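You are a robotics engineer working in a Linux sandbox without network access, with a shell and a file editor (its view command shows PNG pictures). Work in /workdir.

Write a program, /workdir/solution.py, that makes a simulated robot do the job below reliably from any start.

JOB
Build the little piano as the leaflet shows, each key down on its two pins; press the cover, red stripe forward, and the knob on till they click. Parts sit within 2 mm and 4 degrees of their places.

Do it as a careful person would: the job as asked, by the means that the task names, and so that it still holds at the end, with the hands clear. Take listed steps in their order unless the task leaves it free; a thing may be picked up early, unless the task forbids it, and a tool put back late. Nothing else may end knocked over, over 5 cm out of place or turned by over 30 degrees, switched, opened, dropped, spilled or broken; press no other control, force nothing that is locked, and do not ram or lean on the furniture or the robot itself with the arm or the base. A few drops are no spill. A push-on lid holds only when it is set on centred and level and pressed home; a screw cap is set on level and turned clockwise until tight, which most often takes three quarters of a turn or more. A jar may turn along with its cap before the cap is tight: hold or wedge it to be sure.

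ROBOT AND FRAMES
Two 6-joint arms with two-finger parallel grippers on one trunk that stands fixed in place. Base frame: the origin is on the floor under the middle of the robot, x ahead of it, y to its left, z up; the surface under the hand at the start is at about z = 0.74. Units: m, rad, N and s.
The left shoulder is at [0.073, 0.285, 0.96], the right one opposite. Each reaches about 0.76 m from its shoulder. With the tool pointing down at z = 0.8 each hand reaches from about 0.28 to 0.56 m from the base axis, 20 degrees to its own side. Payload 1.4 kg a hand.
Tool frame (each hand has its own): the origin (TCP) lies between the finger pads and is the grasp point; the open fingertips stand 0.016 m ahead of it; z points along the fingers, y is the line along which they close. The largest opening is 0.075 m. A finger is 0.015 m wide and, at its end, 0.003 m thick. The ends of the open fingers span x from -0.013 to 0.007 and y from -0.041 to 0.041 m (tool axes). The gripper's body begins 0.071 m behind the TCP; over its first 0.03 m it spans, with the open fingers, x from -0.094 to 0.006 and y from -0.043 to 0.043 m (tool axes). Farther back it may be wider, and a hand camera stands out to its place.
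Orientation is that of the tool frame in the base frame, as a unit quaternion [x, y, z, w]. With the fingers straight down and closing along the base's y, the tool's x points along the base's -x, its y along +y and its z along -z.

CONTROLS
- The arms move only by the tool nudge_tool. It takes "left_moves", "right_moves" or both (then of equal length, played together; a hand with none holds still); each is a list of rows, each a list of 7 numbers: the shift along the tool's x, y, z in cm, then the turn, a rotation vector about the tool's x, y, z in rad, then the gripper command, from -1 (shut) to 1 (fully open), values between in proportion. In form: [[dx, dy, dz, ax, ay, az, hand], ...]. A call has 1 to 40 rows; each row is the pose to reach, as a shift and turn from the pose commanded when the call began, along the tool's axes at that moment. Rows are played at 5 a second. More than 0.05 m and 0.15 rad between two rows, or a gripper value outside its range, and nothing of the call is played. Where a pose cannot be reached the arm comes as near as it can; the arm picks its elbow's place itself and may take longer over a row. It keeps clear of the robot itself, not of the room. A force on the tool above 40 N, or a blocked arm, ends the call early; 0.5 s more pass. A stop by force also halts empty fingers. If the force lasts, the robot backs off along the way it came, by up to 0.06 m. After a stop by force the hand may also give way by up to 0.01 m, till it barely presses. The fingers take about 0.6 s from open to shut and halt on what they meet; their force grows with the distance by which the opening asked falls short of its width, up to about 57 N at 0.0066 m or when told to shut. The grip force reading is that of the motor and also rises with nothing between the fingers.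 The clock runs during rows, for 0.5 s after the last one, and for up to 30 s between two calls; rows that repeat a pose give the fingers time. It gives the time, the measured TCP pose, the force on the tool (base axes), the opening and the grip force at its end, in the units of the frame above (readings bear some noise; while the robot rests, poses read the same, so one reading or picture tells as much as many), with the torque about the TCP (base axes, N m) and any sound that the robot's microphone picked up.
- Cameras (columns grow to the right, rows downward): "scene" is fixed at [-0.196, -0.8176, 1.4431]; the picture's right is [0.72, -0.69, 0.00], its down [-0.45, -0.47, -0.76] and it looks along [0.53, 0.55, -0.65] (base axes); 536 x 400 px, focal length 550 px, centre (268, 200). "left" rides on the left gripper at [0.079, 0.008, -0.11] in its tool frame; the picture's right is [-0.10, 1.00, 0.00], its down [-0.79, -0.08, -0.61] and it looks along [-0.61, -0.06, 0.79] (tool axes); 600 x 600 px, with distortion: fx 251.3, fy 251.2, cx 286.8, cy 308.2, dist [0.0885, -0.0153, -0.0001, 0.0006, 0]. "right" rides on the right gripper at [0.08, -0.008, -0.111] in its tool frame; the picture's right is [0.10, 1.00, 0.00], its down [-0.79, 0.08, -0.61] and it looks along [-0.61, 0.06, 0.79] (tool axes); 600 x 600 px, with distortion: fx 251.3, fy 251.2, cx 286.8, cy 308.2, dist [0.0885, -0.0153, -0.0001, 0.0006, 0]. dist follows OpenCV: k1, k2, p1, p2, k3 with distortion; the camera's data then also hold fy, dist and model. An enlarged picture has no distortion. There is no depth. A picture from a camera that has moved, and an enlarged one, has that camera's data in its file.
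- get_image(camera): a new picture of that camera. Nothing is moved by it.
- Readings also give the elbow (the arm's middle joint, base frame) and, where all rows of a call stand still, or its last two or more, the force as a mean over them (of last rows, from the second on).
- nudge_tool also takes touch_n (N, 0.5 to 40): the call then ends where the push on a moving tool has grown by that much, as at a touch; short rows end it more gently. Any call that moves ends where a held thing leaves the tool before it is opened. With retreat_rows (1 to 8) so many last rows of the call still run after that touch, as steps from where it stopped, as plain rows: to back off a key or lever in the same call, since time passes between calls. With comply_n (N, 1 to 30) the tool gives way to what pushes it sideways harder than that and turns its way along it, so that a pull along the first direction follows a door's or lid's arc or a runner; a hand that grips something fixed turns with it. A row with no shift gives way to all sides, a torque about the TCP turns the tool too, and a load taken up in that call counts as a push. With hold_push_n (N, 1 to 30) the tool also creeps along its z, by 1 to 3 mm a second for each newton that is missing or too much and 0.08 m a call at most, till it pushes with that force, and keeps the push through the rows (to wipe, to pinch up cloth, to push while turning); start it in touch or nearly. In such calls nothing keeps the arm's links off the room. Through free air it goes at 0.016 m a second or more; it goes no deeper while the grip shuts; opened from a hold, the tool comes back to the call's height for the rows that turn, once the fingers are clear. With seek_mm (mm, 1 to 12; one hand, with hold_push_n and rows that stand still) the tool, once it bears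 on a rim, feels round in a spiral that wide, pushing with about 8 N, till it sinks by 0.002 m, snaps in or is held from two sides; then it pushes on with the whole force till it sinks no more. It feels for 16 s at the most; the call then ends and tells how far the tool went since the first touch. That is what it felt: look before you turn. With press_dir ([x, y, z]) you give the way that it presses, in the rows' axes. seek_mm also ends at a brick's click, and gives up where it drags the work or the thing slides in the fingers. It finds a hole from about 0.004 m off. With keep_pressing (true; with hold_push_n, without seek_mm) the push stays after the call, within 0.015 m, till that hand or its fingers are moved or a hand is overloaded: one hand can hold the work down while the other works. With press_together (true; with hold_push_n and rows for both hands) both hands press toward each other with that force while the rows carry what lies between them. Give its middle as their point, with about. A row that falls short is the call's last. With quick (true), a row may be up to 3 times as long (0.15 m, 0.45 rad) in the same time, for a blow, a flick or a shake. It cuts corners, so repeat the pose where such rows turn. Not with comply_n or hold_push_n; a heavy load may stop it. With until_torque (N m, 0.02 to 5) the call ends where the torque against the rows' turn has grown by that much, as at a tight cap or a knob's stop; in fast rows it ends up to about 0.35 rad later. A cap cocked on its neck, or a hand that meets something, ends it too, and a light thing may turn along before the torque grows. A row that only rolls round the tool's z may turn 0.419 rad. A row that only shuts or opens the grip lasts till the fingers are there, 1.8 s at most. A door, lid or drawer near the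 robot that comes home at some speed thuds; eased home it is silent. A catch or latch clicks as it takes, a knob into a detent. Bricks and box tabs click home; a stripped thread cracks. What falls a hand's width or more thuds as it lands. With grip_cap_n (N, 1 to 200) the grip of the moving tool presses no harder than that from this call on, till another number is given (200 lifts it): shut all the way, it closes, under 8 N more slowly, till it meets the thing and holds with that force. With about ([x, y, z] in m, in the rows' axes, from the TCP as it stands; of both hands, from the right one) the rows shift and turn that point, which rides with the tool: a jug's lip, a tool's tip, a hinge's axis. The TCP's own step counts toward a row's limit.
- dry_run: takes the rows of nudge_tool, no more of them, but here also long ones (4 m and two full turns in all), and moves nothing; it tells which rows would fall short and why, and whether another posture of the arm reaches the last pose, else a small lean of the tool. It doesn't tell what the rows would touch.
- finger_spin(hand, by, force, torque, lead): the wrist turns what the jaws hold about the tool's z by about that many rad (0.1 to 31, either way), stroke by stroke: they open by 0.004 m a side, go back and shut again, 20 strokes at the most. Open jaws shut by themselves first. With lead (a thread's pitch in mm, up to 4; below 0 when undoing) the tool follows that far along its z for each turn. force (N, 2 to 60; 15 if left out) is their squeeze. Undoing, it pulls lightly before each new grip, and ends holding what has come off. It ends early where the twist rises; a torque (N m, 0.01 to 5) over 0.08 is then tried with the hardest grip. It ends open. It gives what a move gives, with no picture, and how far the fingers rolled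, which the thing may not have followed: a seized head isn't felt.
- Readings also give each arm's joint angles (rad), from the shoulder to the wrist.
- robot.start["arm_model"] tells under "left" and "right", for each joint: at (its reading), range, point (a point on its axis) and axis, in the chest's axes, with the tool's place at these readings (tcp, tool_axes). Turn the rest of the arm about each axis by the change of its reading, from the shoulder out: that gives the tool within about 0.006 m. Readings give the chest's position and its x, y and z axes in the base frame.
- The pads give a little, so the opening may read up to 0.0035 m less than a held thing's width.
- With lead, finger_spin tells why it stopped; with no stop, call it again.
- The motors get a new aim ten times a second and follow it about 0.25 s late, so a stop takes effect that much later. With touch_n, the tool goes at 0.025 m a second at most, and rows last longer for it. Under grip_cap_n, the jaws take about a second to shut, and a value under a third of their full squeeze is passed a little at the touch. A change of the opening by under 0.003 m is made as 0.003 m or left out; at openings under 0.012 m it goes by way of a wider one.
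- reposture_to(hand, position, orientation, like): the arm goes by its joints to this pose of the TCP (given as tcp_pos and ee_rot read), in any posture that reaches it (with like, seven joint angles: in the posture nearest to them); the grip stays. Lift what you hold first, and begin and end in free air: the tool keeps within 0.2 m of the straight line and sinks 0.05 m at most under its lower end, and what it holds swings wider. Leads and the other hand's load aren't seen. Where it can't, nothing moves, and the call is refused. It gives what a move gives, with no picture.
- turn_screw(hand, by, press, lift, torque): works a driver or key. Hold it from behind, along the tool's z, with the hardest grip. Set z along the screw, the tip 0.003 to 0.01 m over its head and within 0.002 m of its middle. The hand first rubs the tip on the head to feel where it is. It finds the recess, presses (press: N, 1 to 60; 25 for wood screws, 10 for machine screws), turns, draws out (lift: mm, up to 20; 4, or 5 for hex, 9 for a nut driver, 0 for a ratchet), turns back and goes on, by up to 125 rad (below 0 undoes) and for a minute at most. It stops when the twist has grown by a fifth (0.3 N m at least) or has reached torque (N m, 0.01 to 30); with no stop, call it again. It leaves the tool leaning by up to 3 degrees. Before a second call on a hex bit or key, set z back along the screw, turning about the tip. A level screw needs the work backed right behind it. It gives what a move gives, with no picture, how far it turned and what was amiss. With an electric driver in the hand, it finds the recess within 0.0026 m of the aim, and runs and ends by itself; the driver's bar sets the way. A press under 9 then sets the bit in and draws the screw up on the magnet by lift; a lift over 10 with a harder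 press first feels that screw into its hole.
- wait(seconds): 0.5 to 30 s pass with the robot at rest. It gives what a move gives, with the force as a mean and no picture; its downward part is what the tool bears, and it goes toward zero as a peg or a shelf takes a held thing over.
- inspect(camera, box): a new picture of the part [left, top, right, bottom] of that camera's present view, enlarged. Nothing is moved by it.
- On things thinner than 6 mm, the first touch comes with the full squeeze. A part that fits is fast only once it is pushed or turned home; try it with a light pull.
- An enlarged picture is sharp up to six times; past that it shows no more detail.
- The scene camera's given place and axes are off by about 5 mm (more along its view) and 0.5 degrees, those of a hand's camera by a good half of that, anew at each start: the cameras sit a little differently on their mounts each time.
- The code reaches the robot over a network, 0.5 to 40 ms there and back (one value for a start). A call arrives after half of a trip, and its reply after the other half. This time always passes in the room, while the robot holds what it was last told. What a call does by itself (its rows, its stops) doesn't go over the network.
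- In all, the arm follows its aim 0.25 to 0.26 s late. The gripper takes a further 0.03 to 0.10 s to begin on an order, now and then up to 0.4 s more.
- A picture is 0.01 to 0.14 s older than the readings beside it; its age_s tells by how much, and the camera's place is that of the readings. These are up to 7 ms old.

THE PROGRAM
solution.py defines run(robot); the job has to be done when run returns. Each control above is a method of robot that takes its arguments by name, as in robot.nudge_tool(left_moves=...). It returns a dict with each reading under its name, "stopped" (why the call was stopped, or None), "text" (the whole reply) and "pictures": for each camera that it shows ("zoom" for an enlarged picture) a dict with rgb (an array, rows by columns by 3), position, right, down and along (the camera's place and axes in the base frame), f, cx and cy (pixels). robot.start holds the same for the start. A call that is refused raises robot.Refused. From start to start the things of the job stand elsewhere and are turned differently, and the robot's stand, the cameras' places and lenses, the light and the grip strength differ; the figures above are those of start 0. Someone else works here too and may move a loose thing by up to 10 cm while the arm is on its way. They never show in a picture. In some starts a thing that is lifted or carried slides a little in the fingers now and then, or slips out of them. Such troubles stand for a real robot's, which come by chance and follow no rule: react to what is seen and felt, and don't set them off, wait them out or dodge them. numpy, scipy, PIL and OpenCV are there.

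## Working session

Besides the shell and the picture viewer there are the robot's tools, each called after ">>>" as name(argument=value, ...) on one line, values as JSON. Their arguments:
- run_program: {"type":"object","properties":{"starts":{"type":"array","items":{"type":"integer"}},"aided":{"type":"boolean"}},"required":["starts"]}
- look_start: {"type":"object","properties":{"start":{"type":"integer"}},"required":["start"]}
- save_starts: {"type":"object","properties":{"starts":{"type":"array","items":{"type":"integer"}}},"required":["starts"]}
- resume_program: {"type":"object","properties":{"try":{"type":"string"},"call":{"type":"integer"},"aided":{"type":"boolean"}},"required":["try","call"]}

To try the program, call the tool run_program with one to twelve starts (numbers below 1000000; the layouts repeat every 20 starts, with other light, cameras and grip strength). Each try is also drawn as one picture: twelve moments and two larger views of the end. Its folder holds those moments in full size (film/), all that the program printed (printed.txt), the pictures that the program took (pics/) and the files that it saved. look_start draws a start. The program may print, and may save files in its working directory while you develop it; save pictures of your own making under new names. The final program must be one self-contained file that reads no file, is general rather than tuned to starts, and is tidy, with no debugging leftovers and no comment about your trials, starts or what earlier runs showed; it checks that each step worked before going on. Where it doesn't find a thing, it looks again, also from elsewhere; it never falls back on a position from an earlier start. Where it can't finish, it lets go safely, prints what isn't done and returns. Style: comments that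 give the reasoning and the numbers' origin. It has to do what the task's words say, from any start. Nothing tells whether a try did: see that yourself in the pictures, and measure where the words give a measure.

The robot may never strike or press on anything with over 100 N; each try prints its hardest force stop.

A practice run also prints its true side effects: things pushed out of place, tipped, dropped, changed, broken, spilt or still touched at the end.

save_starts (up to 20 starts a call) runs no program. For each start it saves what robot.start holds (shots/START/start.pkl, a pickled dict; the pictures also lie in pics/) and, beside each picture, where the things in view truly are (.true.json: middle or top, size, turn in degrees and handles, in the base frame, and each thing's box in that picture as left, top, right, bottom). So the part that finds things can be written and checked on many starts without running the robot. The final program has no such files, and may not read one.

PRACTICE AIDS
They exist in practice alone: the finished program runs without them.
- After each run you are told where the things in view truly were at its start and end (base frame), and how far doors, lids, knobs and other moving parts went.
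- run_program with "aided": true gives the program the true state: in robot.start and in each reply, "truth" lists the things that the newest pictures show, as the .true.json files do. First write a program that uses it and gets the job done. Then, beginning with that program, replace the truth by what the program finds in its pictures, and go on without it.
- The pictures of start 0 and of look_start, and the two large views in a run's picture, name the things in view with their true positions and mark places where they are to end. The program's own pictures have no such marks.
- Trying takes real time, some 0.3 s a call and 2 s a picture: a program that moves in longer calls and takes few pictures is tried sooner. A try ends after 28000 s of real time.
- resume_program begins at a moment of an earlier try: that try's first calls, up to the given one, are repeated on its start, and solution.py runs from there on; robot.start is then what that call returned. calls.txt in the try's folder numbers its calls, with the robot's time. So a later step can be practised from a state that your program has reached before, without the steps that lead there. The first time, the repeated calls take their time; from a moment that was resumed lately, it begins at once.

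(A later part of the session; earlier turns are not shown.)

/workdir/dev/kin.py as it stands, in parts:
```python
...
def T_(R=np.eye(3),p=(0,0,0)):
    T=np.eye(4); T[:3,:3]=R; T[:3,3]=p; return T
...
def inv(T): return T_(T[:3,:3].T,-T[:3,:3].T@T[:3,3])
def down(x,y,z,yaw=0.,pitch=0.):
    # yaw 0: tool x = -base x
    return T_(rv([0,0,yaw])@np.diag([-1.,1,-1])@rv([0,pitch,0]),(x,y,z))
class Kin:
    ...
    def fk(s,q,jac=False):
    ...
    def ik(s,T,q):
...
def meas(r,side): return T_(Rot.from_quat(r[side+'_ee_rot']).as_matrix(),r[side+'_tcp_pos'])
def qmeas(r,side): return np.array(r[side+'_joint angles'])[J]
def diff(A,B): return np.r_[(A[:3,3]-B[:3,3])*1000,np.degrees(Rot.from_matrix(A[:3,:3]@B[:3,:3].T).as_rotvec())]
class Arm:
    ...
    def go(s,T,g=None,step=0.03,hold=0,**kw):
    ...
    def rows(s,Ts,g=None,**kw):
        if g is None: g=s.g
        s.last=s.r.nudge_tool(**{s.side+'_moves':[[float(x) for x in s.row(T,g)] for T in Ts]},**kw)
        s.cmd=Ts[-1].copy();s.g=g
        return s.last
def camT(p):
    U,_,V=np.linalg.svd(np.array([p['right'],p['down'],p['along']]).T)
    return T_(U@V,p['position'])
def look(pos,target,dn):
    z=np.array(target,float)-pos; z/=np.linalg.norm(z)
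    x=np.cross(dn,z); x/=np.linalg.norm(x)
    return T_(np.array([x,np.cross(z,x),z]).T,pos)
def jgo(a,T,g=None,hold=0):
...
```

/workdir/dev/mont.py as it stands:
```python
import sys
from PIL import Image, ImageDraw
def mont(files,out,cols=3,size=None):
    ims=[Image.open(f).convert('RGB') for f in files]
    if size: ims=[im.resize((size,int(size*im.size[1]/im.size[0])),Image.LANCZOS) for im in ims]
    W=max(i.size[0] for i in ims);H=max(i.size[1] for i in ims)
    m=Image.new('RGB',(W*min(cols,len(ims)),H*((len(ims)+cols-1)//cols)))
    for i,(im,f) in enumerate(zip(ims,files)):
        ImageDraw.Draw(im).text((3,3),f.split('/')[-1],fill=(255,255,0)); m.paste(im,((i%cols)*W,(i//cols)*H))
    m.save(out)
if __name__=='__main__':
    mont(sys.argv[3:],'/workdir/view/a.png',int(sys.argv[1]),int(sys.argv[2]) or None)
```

View /workdir/view/a.png

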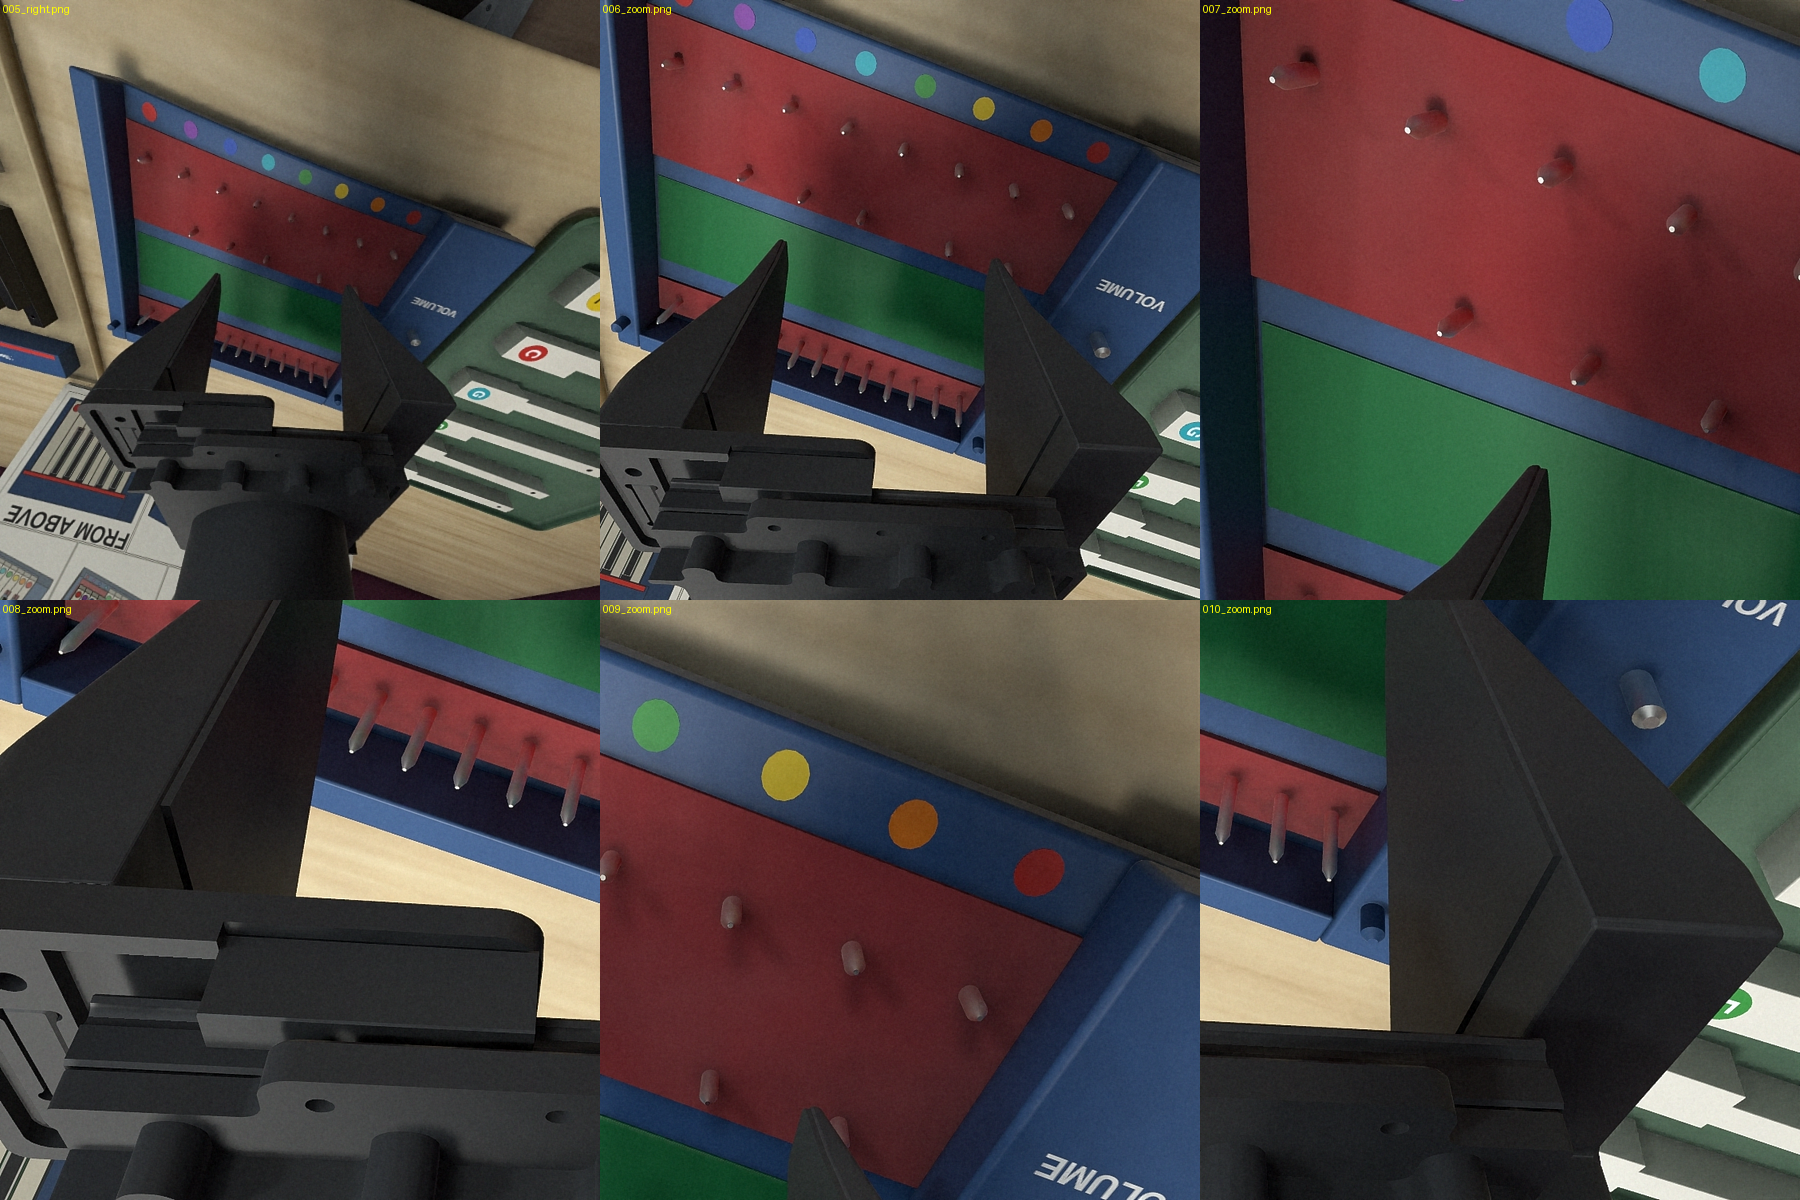

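```bash
cd /workdir; cat > solution.py <<'EOF'
import sys; sys.path.insert(0,'/workdir/dev')
import numpy as np, time
from kin import *
np.set_printoptions(precision=2,suppress=True,linewidth=160)
def proj(p,X):
    v=(np.array(X)-p['position'])@np.array([p['right'],p['down'],p['along']]).T
    return v[...,:2]/v[...,2:]*p['f']+[p['cx'],p['cy']]
def run(robot):
    a=Arm(robot,'right'); b=Arm(robot,'left')
    b.go(down(0.3,0.35,0.98))
    tr={t['name']:np.array(t['centre']) for t in robot.start['truth']}
    def shoot(arm,T,pts,half):
        if not jgo(arm,T): return
        robot.wait(seconds=3)
        p=robot.get_image(camera=arm.side)['pictures'][arm.side]
        for X in pts:
            u=np.clip(proj(p,X),half,600-half)
            robot.inspect(camera=arm.side,box=[int(u[0]-half),int(u[1]-half),int(u[0]+half),int(u[1]+half)])
    c=tr['key bed']
    quad=[c+(dx,dy,0) for dx in(-.05,.05) for dy in (-.07,.07)]
    shoot(a,down(c[0]+0.07,c[1],0.90,0),quad,90)
    shoot(a,down(c[0]-0.05,c[1]+0.03,0.88,np.radians(150)),quad,100)
    shoot(a,down(c[0],c[1]+0.02,0.88,np.radians(90)),quad,100)
    shoot(a,down(c[0]-0.02,c[1],0.87,0,0.3),quad,90)
    # right tray
    jgo(a,down(0.35,-0.2,0.92))
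    shoot(a,down(0.38,-0.37,0.86),[tr['b note key']+(0,-.045,0),tr['b note key']+(0,.045,0),tr['top c note key']+(0,-.045,0),tr['top c note key']+(0,.045,0)],100)
    s=np.array([0.417,-0.386,0.76])
    shoot(a,down(0.47,-0.386,0.86),[s,s+(0,.07,0)],130)
    shoot(a,down(0.42,-0.36,0.84,np.radians(90)),[s+(0,-0.046,0),s+(0,-0.092,0)],130)
    s=tr['key cover']
    shoot(a,down(0.52,-0.40,0.85,np.radians(90)),[s+(0,-0.06,0),s],130)
    shoot(a,down(0.52,-0.38,0.85,0),[s+(0,-0.06,0),s+(0,0.06,0)],100)
    for x in (0.35,0.45,0.53):
        shoot(b,down(x,0.188,0.86),[(x-0.055,0.188+dy,0.76) for dy in (-.045,.045)],110)
    shoot(b,down(0.44,0.31,0.82),[tr['volume knob']],50)
EOF
```

```text
(no output)
```

>>> run_program(starts=[9], aided=true)

```text
start 9: the program ran to its end; ended at 92 s after 71 calls; force stops 0; side effects: none; picture: runs/006_start9/film.png
truly, at the start (base frame, m): key bed middle [0.341, -0.075, 0.765], turned -91.0 degrees; c note key middle [0.32, 0.188, 0.752], turned -1.0 degrees; sharp key middle [0.414, -0.294, 0.758], turned -86.0 degrees; d note key middle [0.528, 0.188, 0.752], turned 1.0 degrees; sharp key middle [0.416, -0.34, 0.758], turned -89.0 degrees; e note key middle [0.268, 0.188, 0.752], turned 1.0 degrees; f note key middle [0.424, 0.188, 0.752], turned 2.0 degrees; sharp key middle [0.417, -0.386, 0.758], turned -88.0 degrees; g note key middle [0.372, 0.188, 0.752], turned 0.0 degrees; sharp key middle [0.419, -0.432, 0.758], turned -90.0 degrees; a note key middle [0.476, 0.188, 0.752], turned -1.0 degrees; sharp key middle [0.42, -0.478, 0.758], turned -87.0 degrees; b note key middle [0.269, -0.371, 0.752], turned -179.0 degrees; top c note key middle [0.321, -0.369, 0.752], turned -177.0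 degrees; key cover middle [0.53, -0.382, 0.754], turned -88.0 degrees; volume knob middle [0.398, 0.313, 0.753], turned -90.0 degrees
truly, at the end (base frame, m): key bed middle [0.341, -0.075, 0.765], turned -91.0 degrees; c note key middle [0.32, 0.188, 0.752], turned -1.0 degrees; sharp key middle [0.414, -0.294, 0.758], turned -86.0 degrees; d note key middle [0.528, 0.188, 0.752], turned 1.0 degrees; sharp key middle [0.416, -0.34, 0.758], turned -89.0 degrees; e note key middle [0.268, 0.188, 0.752], turned 1.0 degrees; f note key middle [0.424, 0.188, 0.752], turned 2.0 degrees; sharp key middle [0.417, -0.386, 0.758], turned -88.0 degrees; g note key middle [0.372, 0.188, 0.752], turned 0.0 degrees; sharp key middle [0.419, -0.432, 0.758], turned -90.0 degrees; a note key middle [0.476, 0.188, 0.752], turned -1.0 degrees; sharp key middle [0.42, -0.478, 0.758], turned -87.0 degrees; b note key middle [0.269, -0.371, 0.752], turned -179.0 degrees; top c note key middle [0.321, -0.369, 0.752], turned -177.0 degrees; key cover middle [0.53, -0.382, 0.754], turned -88.0 degrees; volume knob middle [0.398, 0.313, 0.753], turned -90.0 degrees
unreachable [0.21 1.39 0.06 1.69 1.57 0.21] 0.009061446766671644
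```

```bash
cd /workdir; R=$(ls -d runs/* | tail -1); cat $R/printed.txt; ls $R/pics/ | grep png| tr '\n' ' '; python3 dev/mont.py 4 400 $(ls $R/pics/*_{right,left}.png | grep -v 000_)
```

```text
unreachable [0.21 1.39 0.06 1.69 1.57 0.21] 0.009061446766671644
000_left.png 000_right.png 000_scene.png 005_right.png 006_zoom.png 007_zoom.png 008_zoom.png 009_zoom.png 013_right.png 014_zoom.png 015_zoom.png 016_zoom.png 017_zoom.png 021_right.png 022_zoom.png 023_zoom.png 024_zoom.png 025_zoom.png 029_right.png 030_zoom.png 031_zoom.png 032_zoom.png 033_zoom.png 039_right.png 040_zoom.png 041_zoom.png 042_zoom.png 043_zoom.png 047_right.png 048_zoom.png 049_zoom.png 053_right.png 054_zoom.png 055_zoom.png 059_right.png 060_zoom.png 061_zoom.png 065_right.png 066_zoom.png 067_zoom.png 071_left.png 072_zoom.png 073_zoom.png 077_left.png 078_zoom.png 079_zoom.png 083_left.png 084_zoom.png 
```

View /workdir/view/a.png

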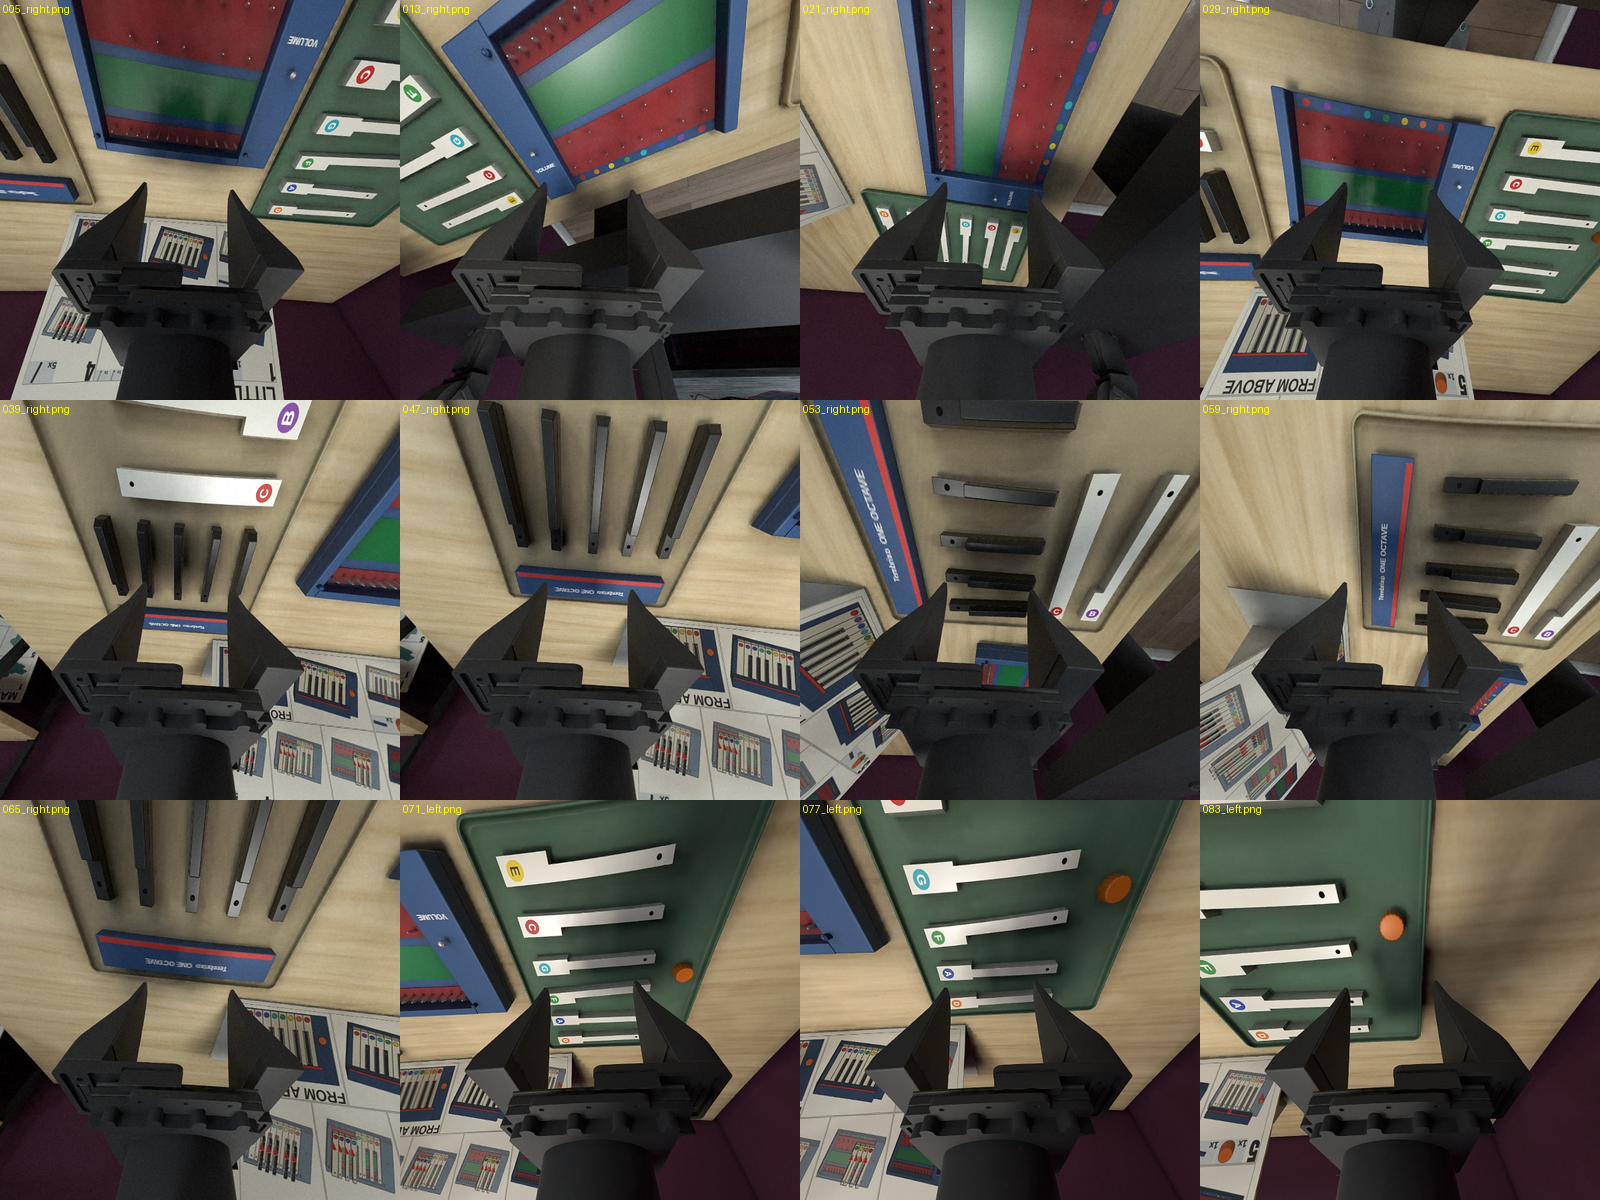

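```bash
cd /workdir; cat > dev/pic.py <<'EOF'
import json, numpy as np, cv2
from PIL import Image
from kin import *
def load(path):
    p=json.load(open(path[:-4]+'.json')); p['rgb']=np.array(Image.open(path).convert('RGB')); return p
def project(p,X):
    # X in camera frame
    X=np.asarray(X,float); x=X[...,0]/X[...,2]; y=X[...,1]/X[...,2]
    if 'dist' in p:
        k1,k2,p1,p2,k3=p['dist']; r2=x*x+y*y; s=1+r2*(k1+r2*(k2+r2*k3))
        x,y=x*s+2*p1*x*y+p2*(r2+2*x*x),y*s+p1*(r2+2*y*y)+2*p2*x*y
    return np.stack([x*p['f']+p['cx'],y*p.get('fy',p['f'])+p['cy']],-1)
def ap(T,X): return np.asarray(X,float)@T[:3,:3].T+T[:3,3]
def rect(p,CO,xr,yr,z,res=0.25e-3,grid=0.01):
    xs=np.arange(xr[0],xr[1],res); ys=np.arange(yr[1],yr[0],-res)
    X,Y=np.meshgrid(xs,ys); uv=project(p,ap(CO,np.stack([X,Y,X*0+z],-1))).astype(np.float32)-0.5
    im=cv2.remap(p['rgb'],uv[...,0],uv[...,1],cv2.INTER_CUBIC)
    if grid:
        for x in np.arange(np.ceil(xr[0]/grid),xr[1]/grid)*grid:
            u=int(round((x-xr[0])/res)); im[::4,u:u+1]=(255,255,255); cv2.putText(im,'%d'%round(x*1000),(u-10,10),0,0.33,(255,255,0),1)
        for y in np.arange(np.ceil(yr[0]/grid),yr[1]/grid)*grid:
            v=int(round((yr[1]-y)/res)); im[v:v+1,::4]=(255,255,255); cv2.putText(im,'%d'%round(y*1000),(0,v+3),0,0.33,(255,255,0),1)
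    return im
EOF
cat runs/006_start9/pics/029_right.json runs/006_start9/pics/03[01]_zoom.json; python3 dev/mont.py 3 0 runs/006_start9/pics/{029_right,030_zoom,031_zoom,015_zoom,016_zoom,017_zoom}.png
```

```text
{"position": [0.2763, -0.0846, 1.0008], "right": [-0.1148, 0.993, 0.0293], "down": [0.9229, 0.0956, 0.3729], "along": [0.3675, 0.0698, -0.9274], "f": 251.3, "cx": 286.8, "cy": 308.2, "fy": 251.2, "dist": [0.0885, -0.0153, -0.0001, 0.0006, 0], "model": "radial", "age_s": 0.078}{"position": [0.2763, -0.0846, 1.0008], "right": [-0.1148, 0.993, 0.0293], "down": [0.9229, 0.0956, 0.3729], "along": [0.3675, 0.0698, -0.9274], "f": 863.5, "cx": 561.4, "cy": 604.8, "age_s": 0.084}{"position": [0.2763, -0.0846, 1.0008], "right": [-0.1147, 0.993, 0.0293], "down": [0.9229, 0.0956, 0.3729], "along": [0.3675, 0.0698, -0.9274], "f": 862.0, "cx": 48.1, "cy": 542.2, "age_s": 0.091}
```

View /workdir/view/a.png

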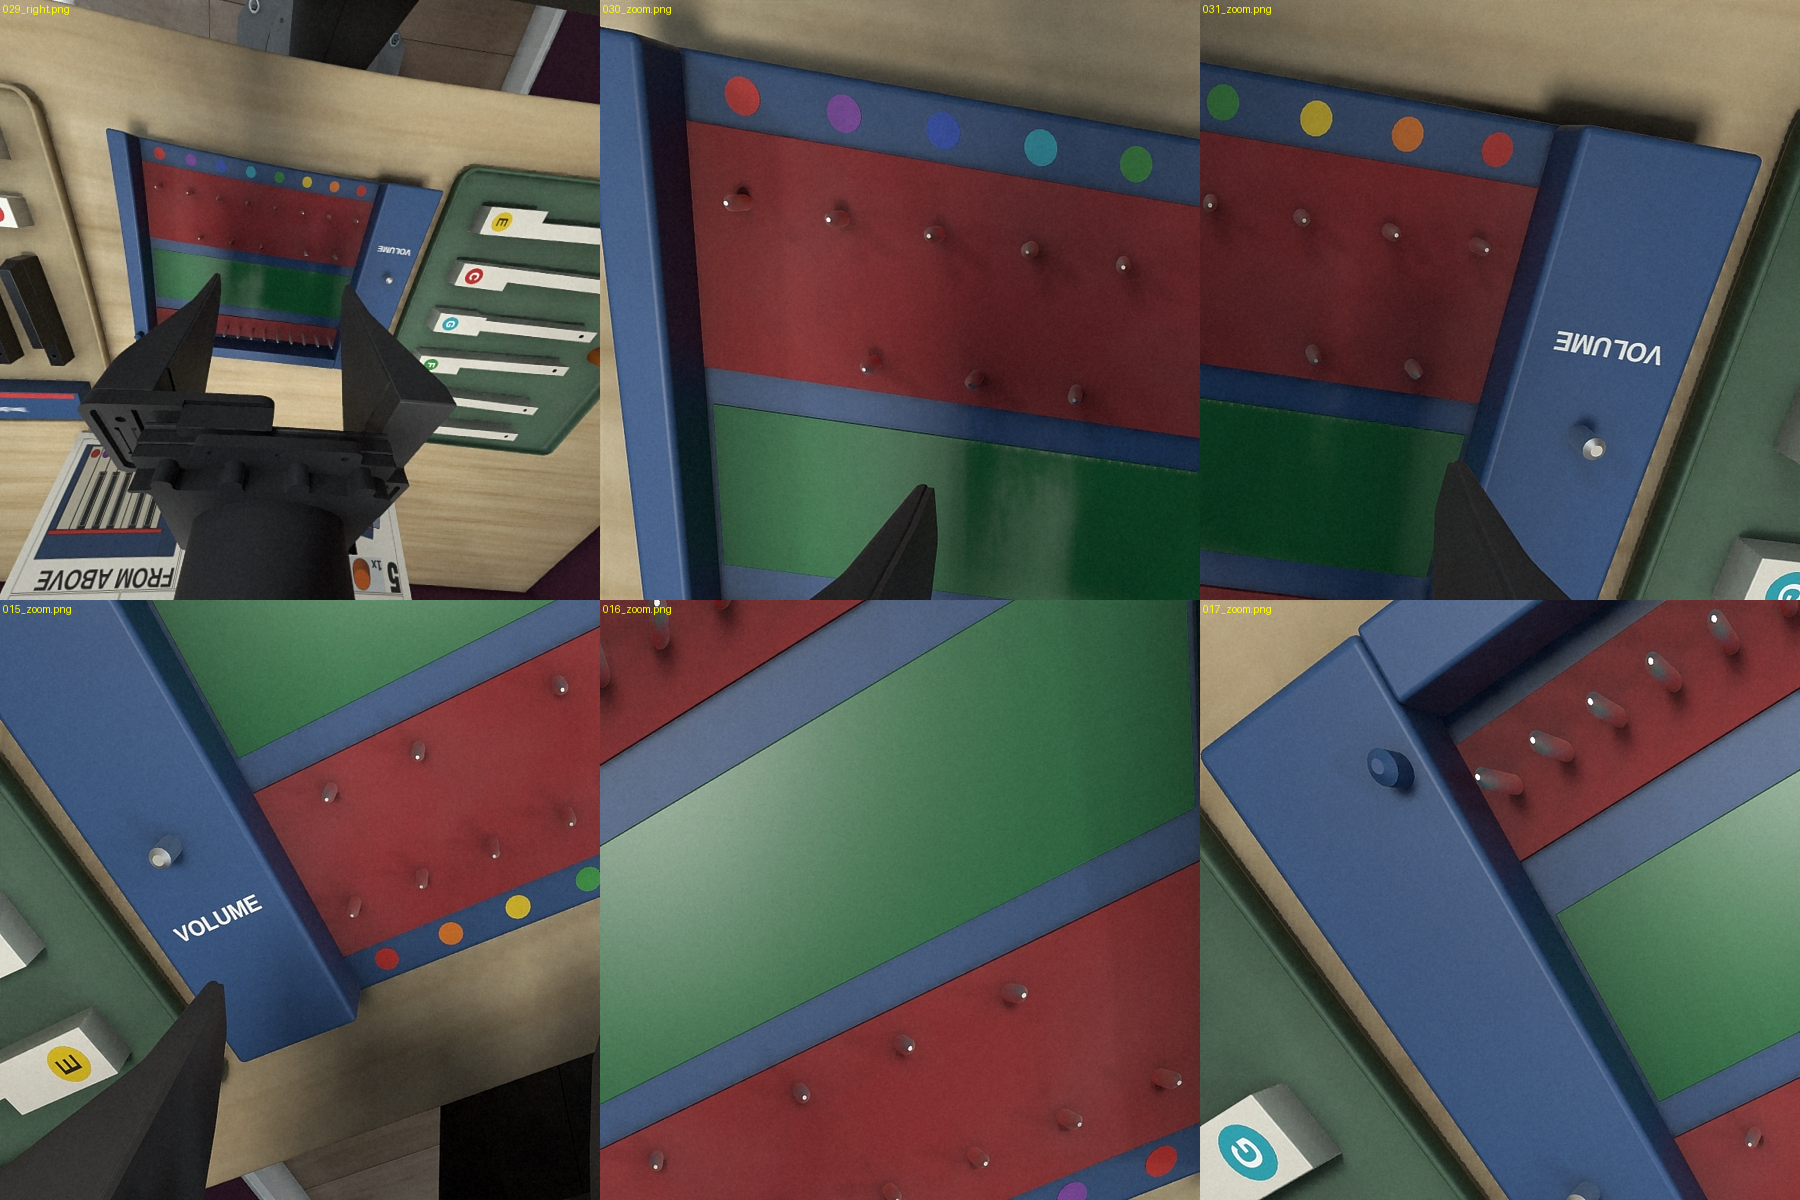

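```bash
cd /workdir; cat > dev/t1.py <<'EOF'
from pic import *
R='/workdir/runs/006_start9/pics/'
B=T_(rv([0,0,np.radians(-91)]),(0.341,-0.075,0.74))
out=[]
for n in ['029_right','013_right']:
    p=load(R+n+'.png'); CO=inv(camT(p))@B
    out.append(np.hstack([rect(p,CO,(-.15,.15),(-.12,.12),z,res=0.35e-3) for z in (0.012,0.04)]))
Image.fromarray(np.vstack(out)).save('/workdir/view/a.png')
EOF
cd dev; python3 t1.py
```

```text
(no output)
```

View /workdir/view/a.png

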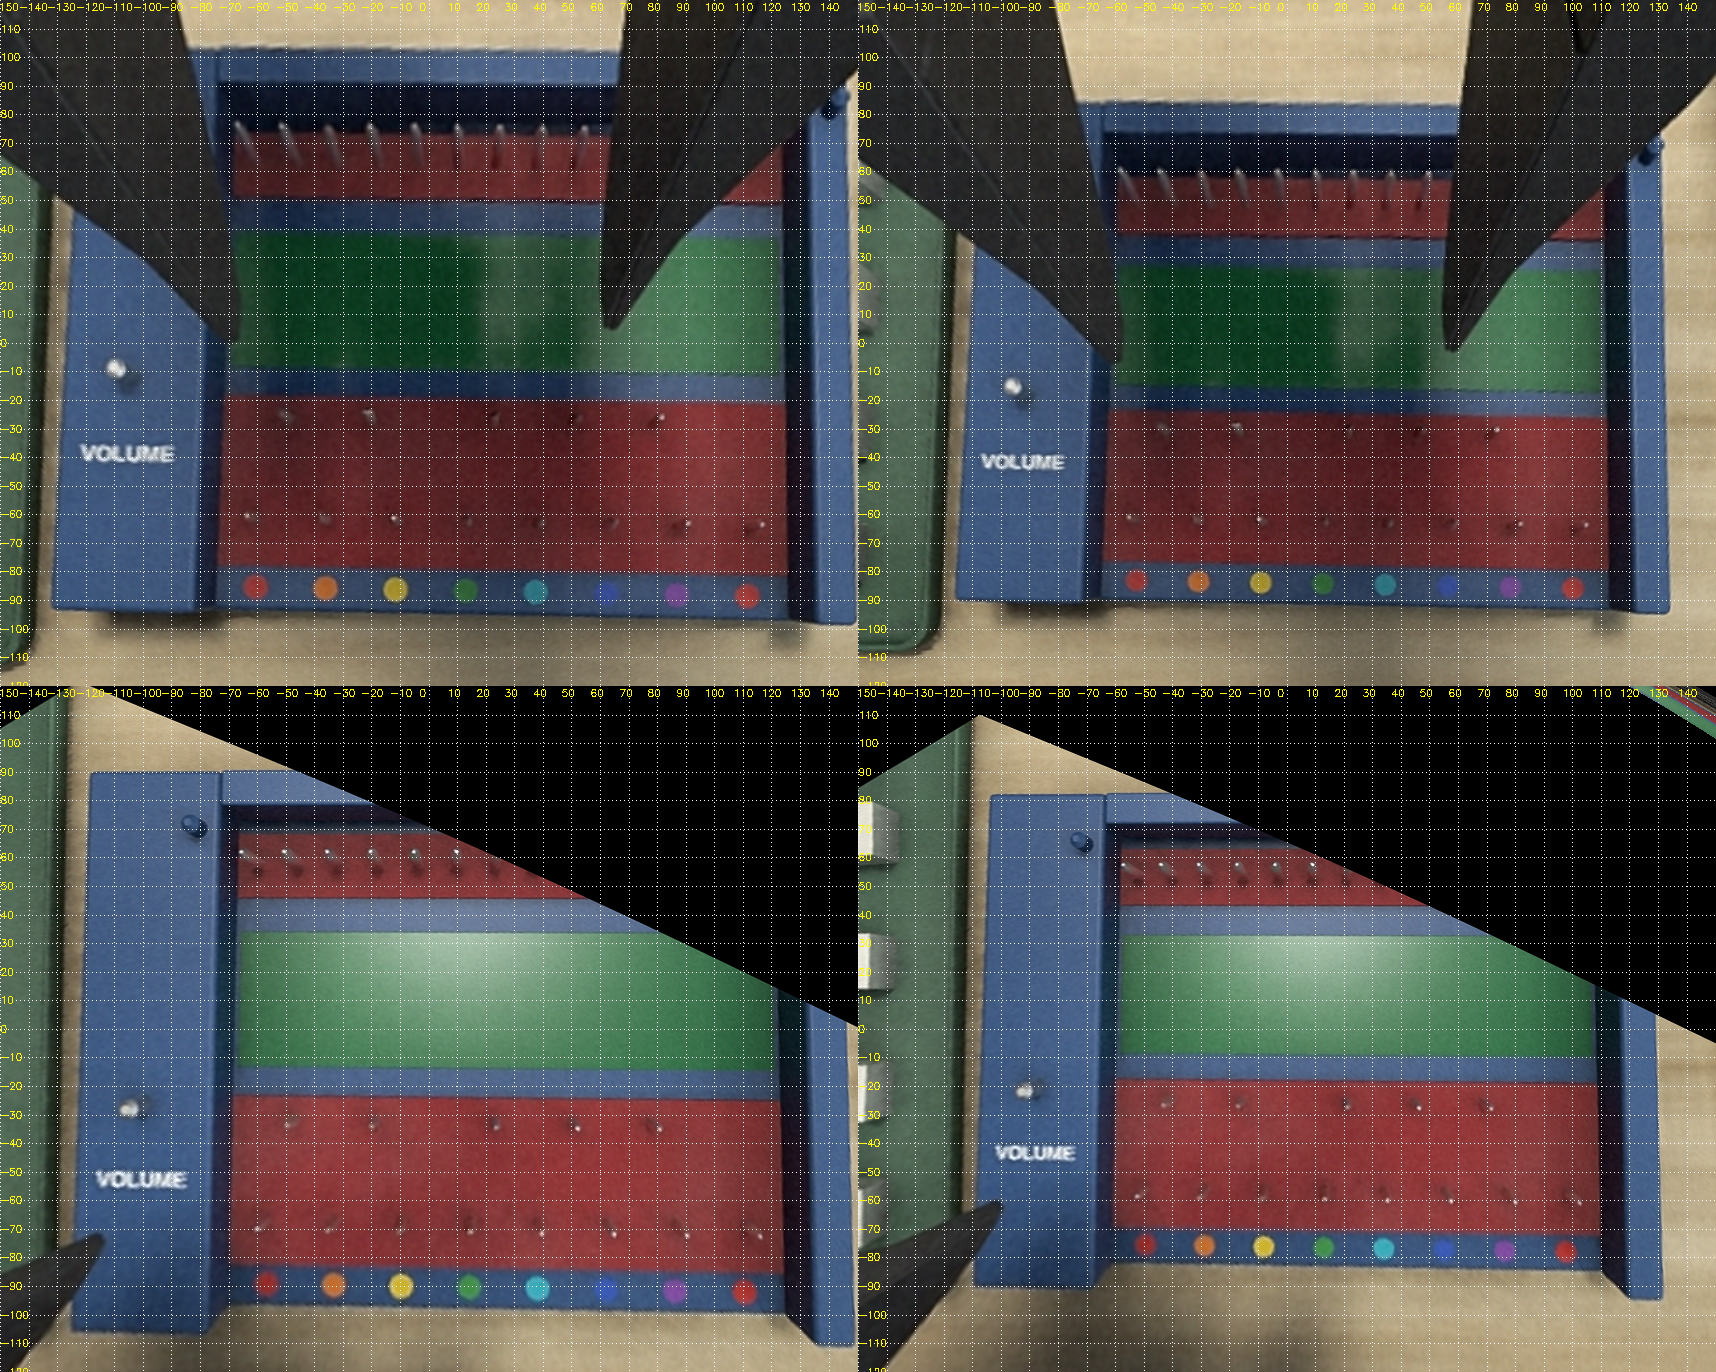

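```bash
cd /workdir; python3 dev/mont.py 3 0 runs/006_start9/pics/{042_zoom,054_zoom,060_zoom,078_zoom,079_zoom,084_zoom}.png
```

```text
(no output)
```

View /workdir/view/a.png

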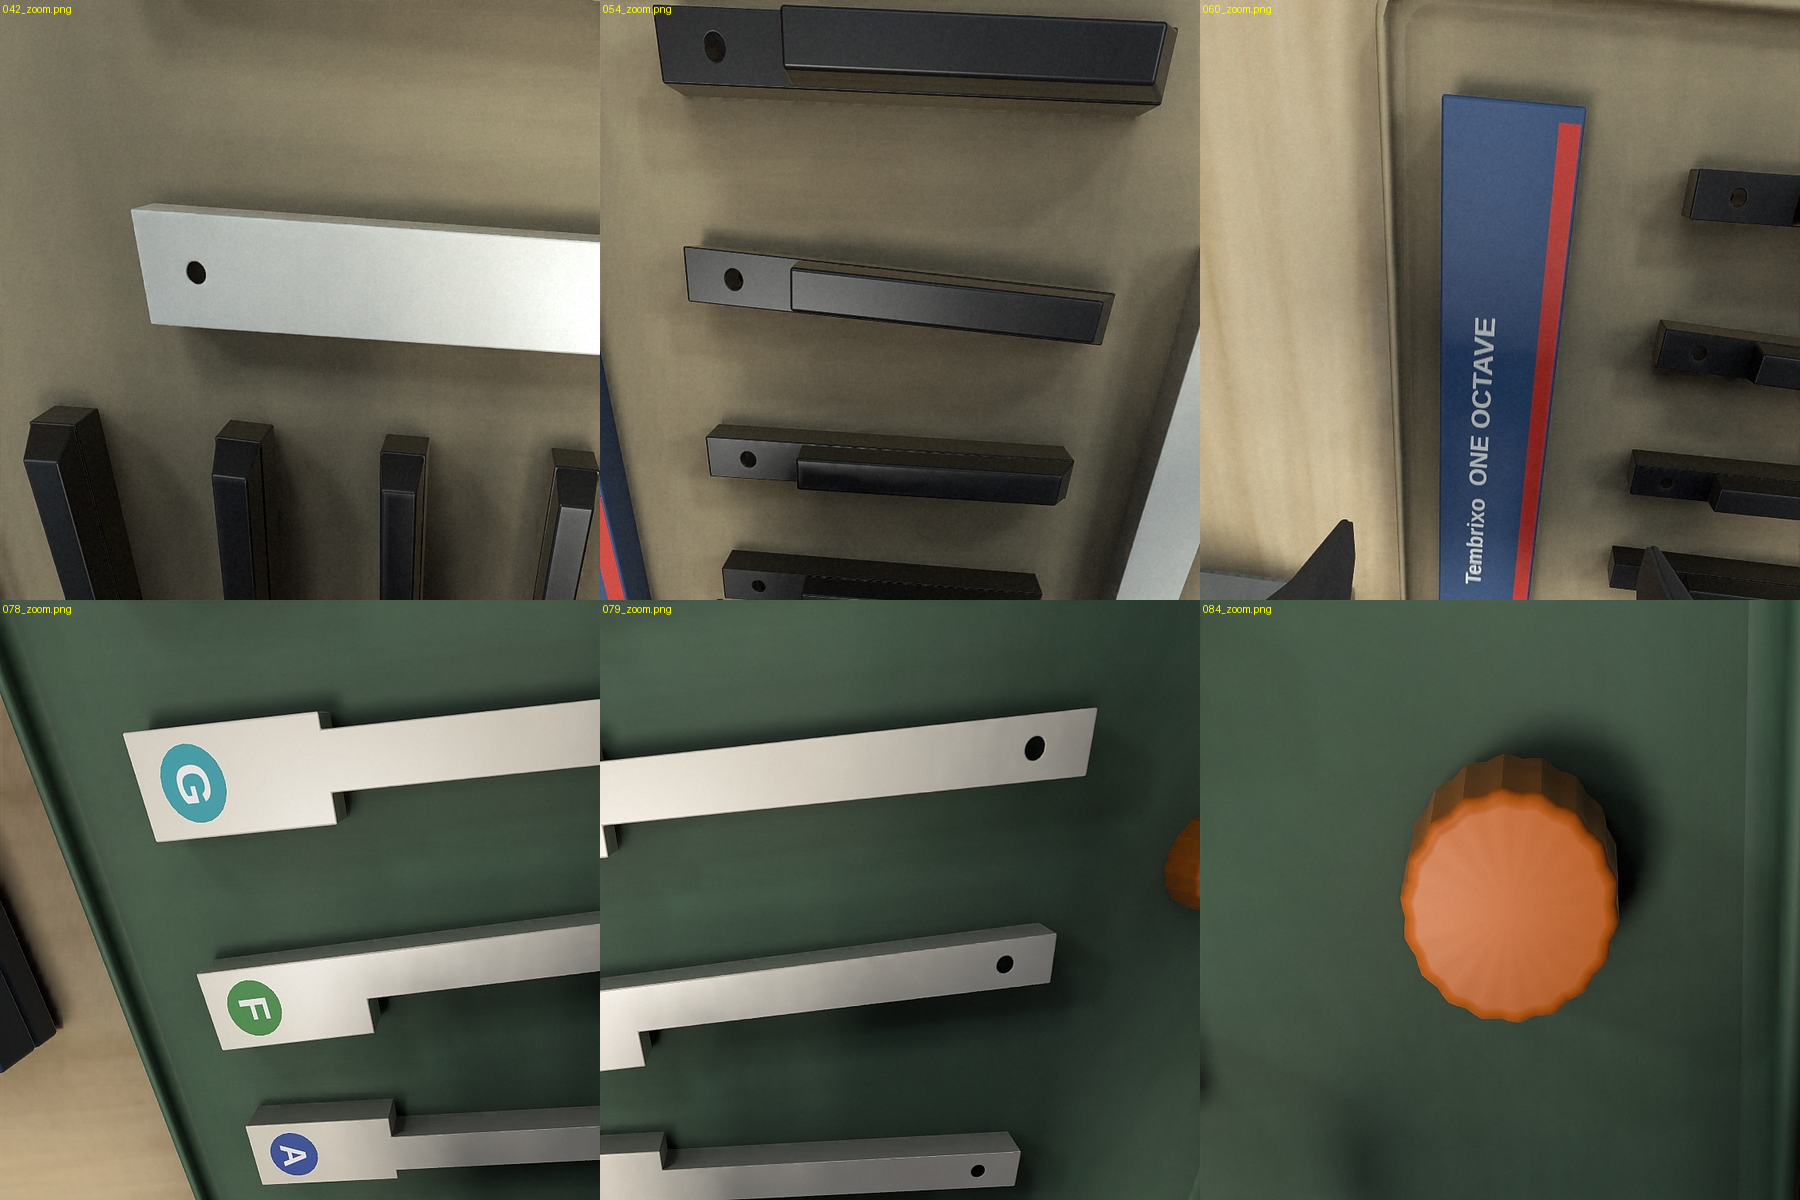

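```bash
cd /workdir; cat > solution.py <<'EOF'
import sys; sys.path.insert(0,'/workdir/dev')
import numpy as np, time
from kin import *
np.set_printoptions(precision=2,suppress=True,linewidth=160)
def proj(p,X):
    v=(np.array(X)-p['position'])@np.array([p['right'],p['down'],p['along']]).T
    return v[...,:2]/v[...,2:]*p['f']+[p['cx'],p['cy']]
def settle(a,T):
    q,_=a.k.ik(T,qmeas(a.last,a.side))
    amp=np.array([15,35,35,30,30,30])*1e-3
    Ts=[a.k.fk(q+amp*(-1)**(i//2)*(1-(i//2)/8)) for i in range(16)]+[T,T]
    a.rows(Ts)
    print('settled',diff(meas(a.last,a.side),T))
def run(robot):
    a=Arm(robot,'right'); b=Arm(robot,'left')
    b.go(down(0.3,0.35,0.98))
    TC={s:inv(x.k.T0)@camT(robot.start['pictures'][s]) for s,x in(('left',b),('right',a))}
    tr={t['name']:t for t in robot.start['truth']}
    def show(h,o,t,yaw,op,z,spans):
        c=np.array(t['centre'])
        jgo(h,down(c[0],c[1],0.85,yaw),op); settle(h,down(c[0],c[1],0.82,yaw))
        h.go(down(c[0],c[1],z,yaw),step=0.01,hold=2)
        print(diff(meas(h.last,h.side),h.cmd))
        robot.get_image(camera=h.side)
        h.go(h.cmd,g=-1,hold=4); print(t['name'],h.last[h.side+'_grip_width'],h.last[h.side+'_grip_force'])
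        h.go(down(c[0],c[1],0.88,yaw))
        robot.get_image(camera=h.side)
        robot.inspect(camera=h.side,box=[170,0,470,300])
        s=1 if h.side=='right' else -1
        zt=np.array([0.6,0.8*s,0]); xt=np.array([-0.8,0.6*s,0])
        T=T_(np.array([xt,np.cross(zt,xt),zt]).T,(0.42,-0.03*s,0.98))
        jgo(h,T)
        for off in ((0,0,0.0),(0,0,0.05)):
            C=look(T[:3,3]+zt*0.15+off,T[:3,3],[0,0,1])
            C=look(T[:3,3]+np.array([0.03,0.15*s,0.02])+off,T[:3,3],[0,0,1])
            if jgo(o,C@inv(TC[o.side])):
                robot.wait(seconds=1)
                p=robot.get_image(camera=o.side)['pictures'][o.side]
                for sp in spans:
                    u=np.clip(proj(p,T[:3,3]+xt*sp+zt*0.015),55,545)
                    robot.inspect(camera=o.side,box=[int(u[0]-55),int(u[1]-55),int(u[0]+55),int(u[1]+55)])
        jgo(o,down(0.3,0.35*s,0.98))
        jgo(h,down(c[0],c[1],0.88,yaw)); settle(h,down(c[0],c[1],0.82,yaw))
        h.go(down(c[0],c[1],z,yaw),step=0.01,hold=2); h.go(h.cmd,g=op,hold=3); h.go(down(c[0],c[1],0.88,yaw))
    show(a,b,tr['top c note key'],np.radians(93),0.3,0.768,(-.07,.06))
    show(a,b,tr['sharp key'],np.radians(3),0,0.772,(-.045,.045))
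    show(a,b,tr['key cover'],np.radians(92),0.9,0.768,(-.1,.1))
    jgo(a,down(0.3,-0.35,0.98))
    show(b,a,tr['volume knob'],0,0.5,0.767,(0,))
EOF
```

```text
(no output)
```

>>> run_program(starts=[9], aided=true)

```text
start 9: the program crashed; ended at 9 s after 3 calls; force stops 0; side effects: none; picture: runs/007_start9/film.png
truly, at the start (base frame, m): key bed middle [0.341, -0.075, 0.765], turned -91.0 degrees; c note key middle [0.32, 0.188, 0.752], turned -1.0 degrees; sharp key middle [0.414, -0.294, 0.758], turned -86.0 degrees; d note key middle [0.528, 0.188, 0.752], turned 1.0 degrees; sharp key middle [0.416, -0.34, 0.758], turned -89.0 degrees; e note key middle [0.268, 0.188, 0.752], turned 1.0 degrees; f note key middle [0.424, 0.188, 0.752], turned 2.0 degrees; sharp key middle [0.417, -0.386, 0.758], turned -88.0 degrees; g note key middle [0.372, 0.188, 0.752], turned 0.0 degrees; sharp key middle [0.419, -0.432, 0.758], turned -90.0 degrees; a note key middle [0.476, 0.188, 0.752], turned -1.0 degrees; sharp key middle [0.42, -0.478, 0.758], turned -87.0 degrees; b note key middle [0.269, -0.371, 0.752], turned -179.0 degrees; top c note key middle [0.321, -0.369, 0.752], turned -177.0 degrees; key cover middle [0.53, -0.382, 0.754], turned -88.0 degrees; volume knob middle [0.398, 0.313, 0.753], turned -90.0 degrees
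truly, at the end (base frame, m): key bed middle [0.341, -0.075, 0.765], turned -91.0 degrees; c note key middle [0.32, 0.188, 0.752], turned -1.0 degrees; sharp key middle [0.414, -0.294, 0.758], turned -86.0 degrees; d note key middle [0.528, 0.188, 0.752], turned 1.0 degrees; sharp key middle [0.416, -0.34, 0.758], turned -89.0 degrees; e note key middle [0.268, 0.188, 0.752], turned 1.0 degrees; f note key middle [0.424, 0.188, 0.752], turned 2.0 degrees; sharp key middle [0.417, -0.386, 0.758], turned -88.0 degrees; g note key middle [0.372, 0.188, 0.752], turned 0.0 degrees; sharp key middle [0.419, -0.432, 0.758], turned -90.0 degrees; a note key middle [0.476, 0.188, 0.752], turned -1.0 degrees; sharp key middle [0.42, -0.478, 0.758], turned -87.0 degrees; b note key middle [0.269, -0.371, 0.752], turned -179.0 degrees; top c note key middle [0.321, -0.369, 0.752], turned -177.0 degrees; key cover middle [0.53, -0.382, 0.754], turned -88.0 degrees; volume knob middle [0.398, 0.313, 0.753], turned -90.0 degrees
Traceback (most recent call last):
  File "solution.py", line 45, in run
    show(a,b,tr['top c note key'],np.radians(93),0.3,0.768,(-.07,.06))
    ~~~~^^^^^^^^^^^^^^^^^^^^^^^^^^^^^^^^^^^^^^^^^^^^^^^^^^^^^^^^^^^^^^
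  File "solution.py", line 21, in show
    jgo(h,down(c[0],c[1],0.85,yaw),op); settle(h,down(c[0],c[1],0.82,yaw))
                                        ~~~~~~^^^^^^^^^^^^^^^^^^^^^^^^^^^^
  File "solution.py", line 12, in settle
    a.rows(Ts)
    ~~~~~~^^^^
  File "/workdir/dev/kin.py", line 58, in rows
    s.last=s.r.nudge_tool(**{s.side+'_moves':[[float(x) for x in s.row(T,g)] for T in Ts]},**kw)
           ~~~~~~~~~~~~~~^^^^^^^^^^^^^^^^^^^^^^^^^^^^^^^^^^^^^^^^^^^^^^^^^^^^^^^^^^^^^^^^^^^^^^^
Refused: row 1 steps farther than a row can; nothing moved
```

```bash
cd /workdir; R=$(ls -d runs/* | tail -1); ls $R/pics/ | grep png| tr '\n' ' '; python3 dev/mont.py 5 360 $(ls $R/pics/*_{right,left}.png | grep -v 000_)
```

```text
000_left.png 000_right.png 000_scene.png Traceback (most recent call last):
  File "/workdir/dev/mont.py", line 12, in <module>
    mont(sys.argv[3:],'/workdir/view/a.png',int(sys.argv[1]),int(sys.argv[2]) or None)
    ~~~~^^^^^^^^^^^^^^^^^^^^^^^^^^^^^^^^^^^^^^^^^^^^^^^^^^^^^^^^^^^^^^^^^^^^^^^^^^^^^^
  File "/workdir/dev/mont.py", line 6, in mont
    W=max(i.size[0] for i in ims);H=max(i.size[1] for i in ims)
ValueError: max() iterable argument is empty
```

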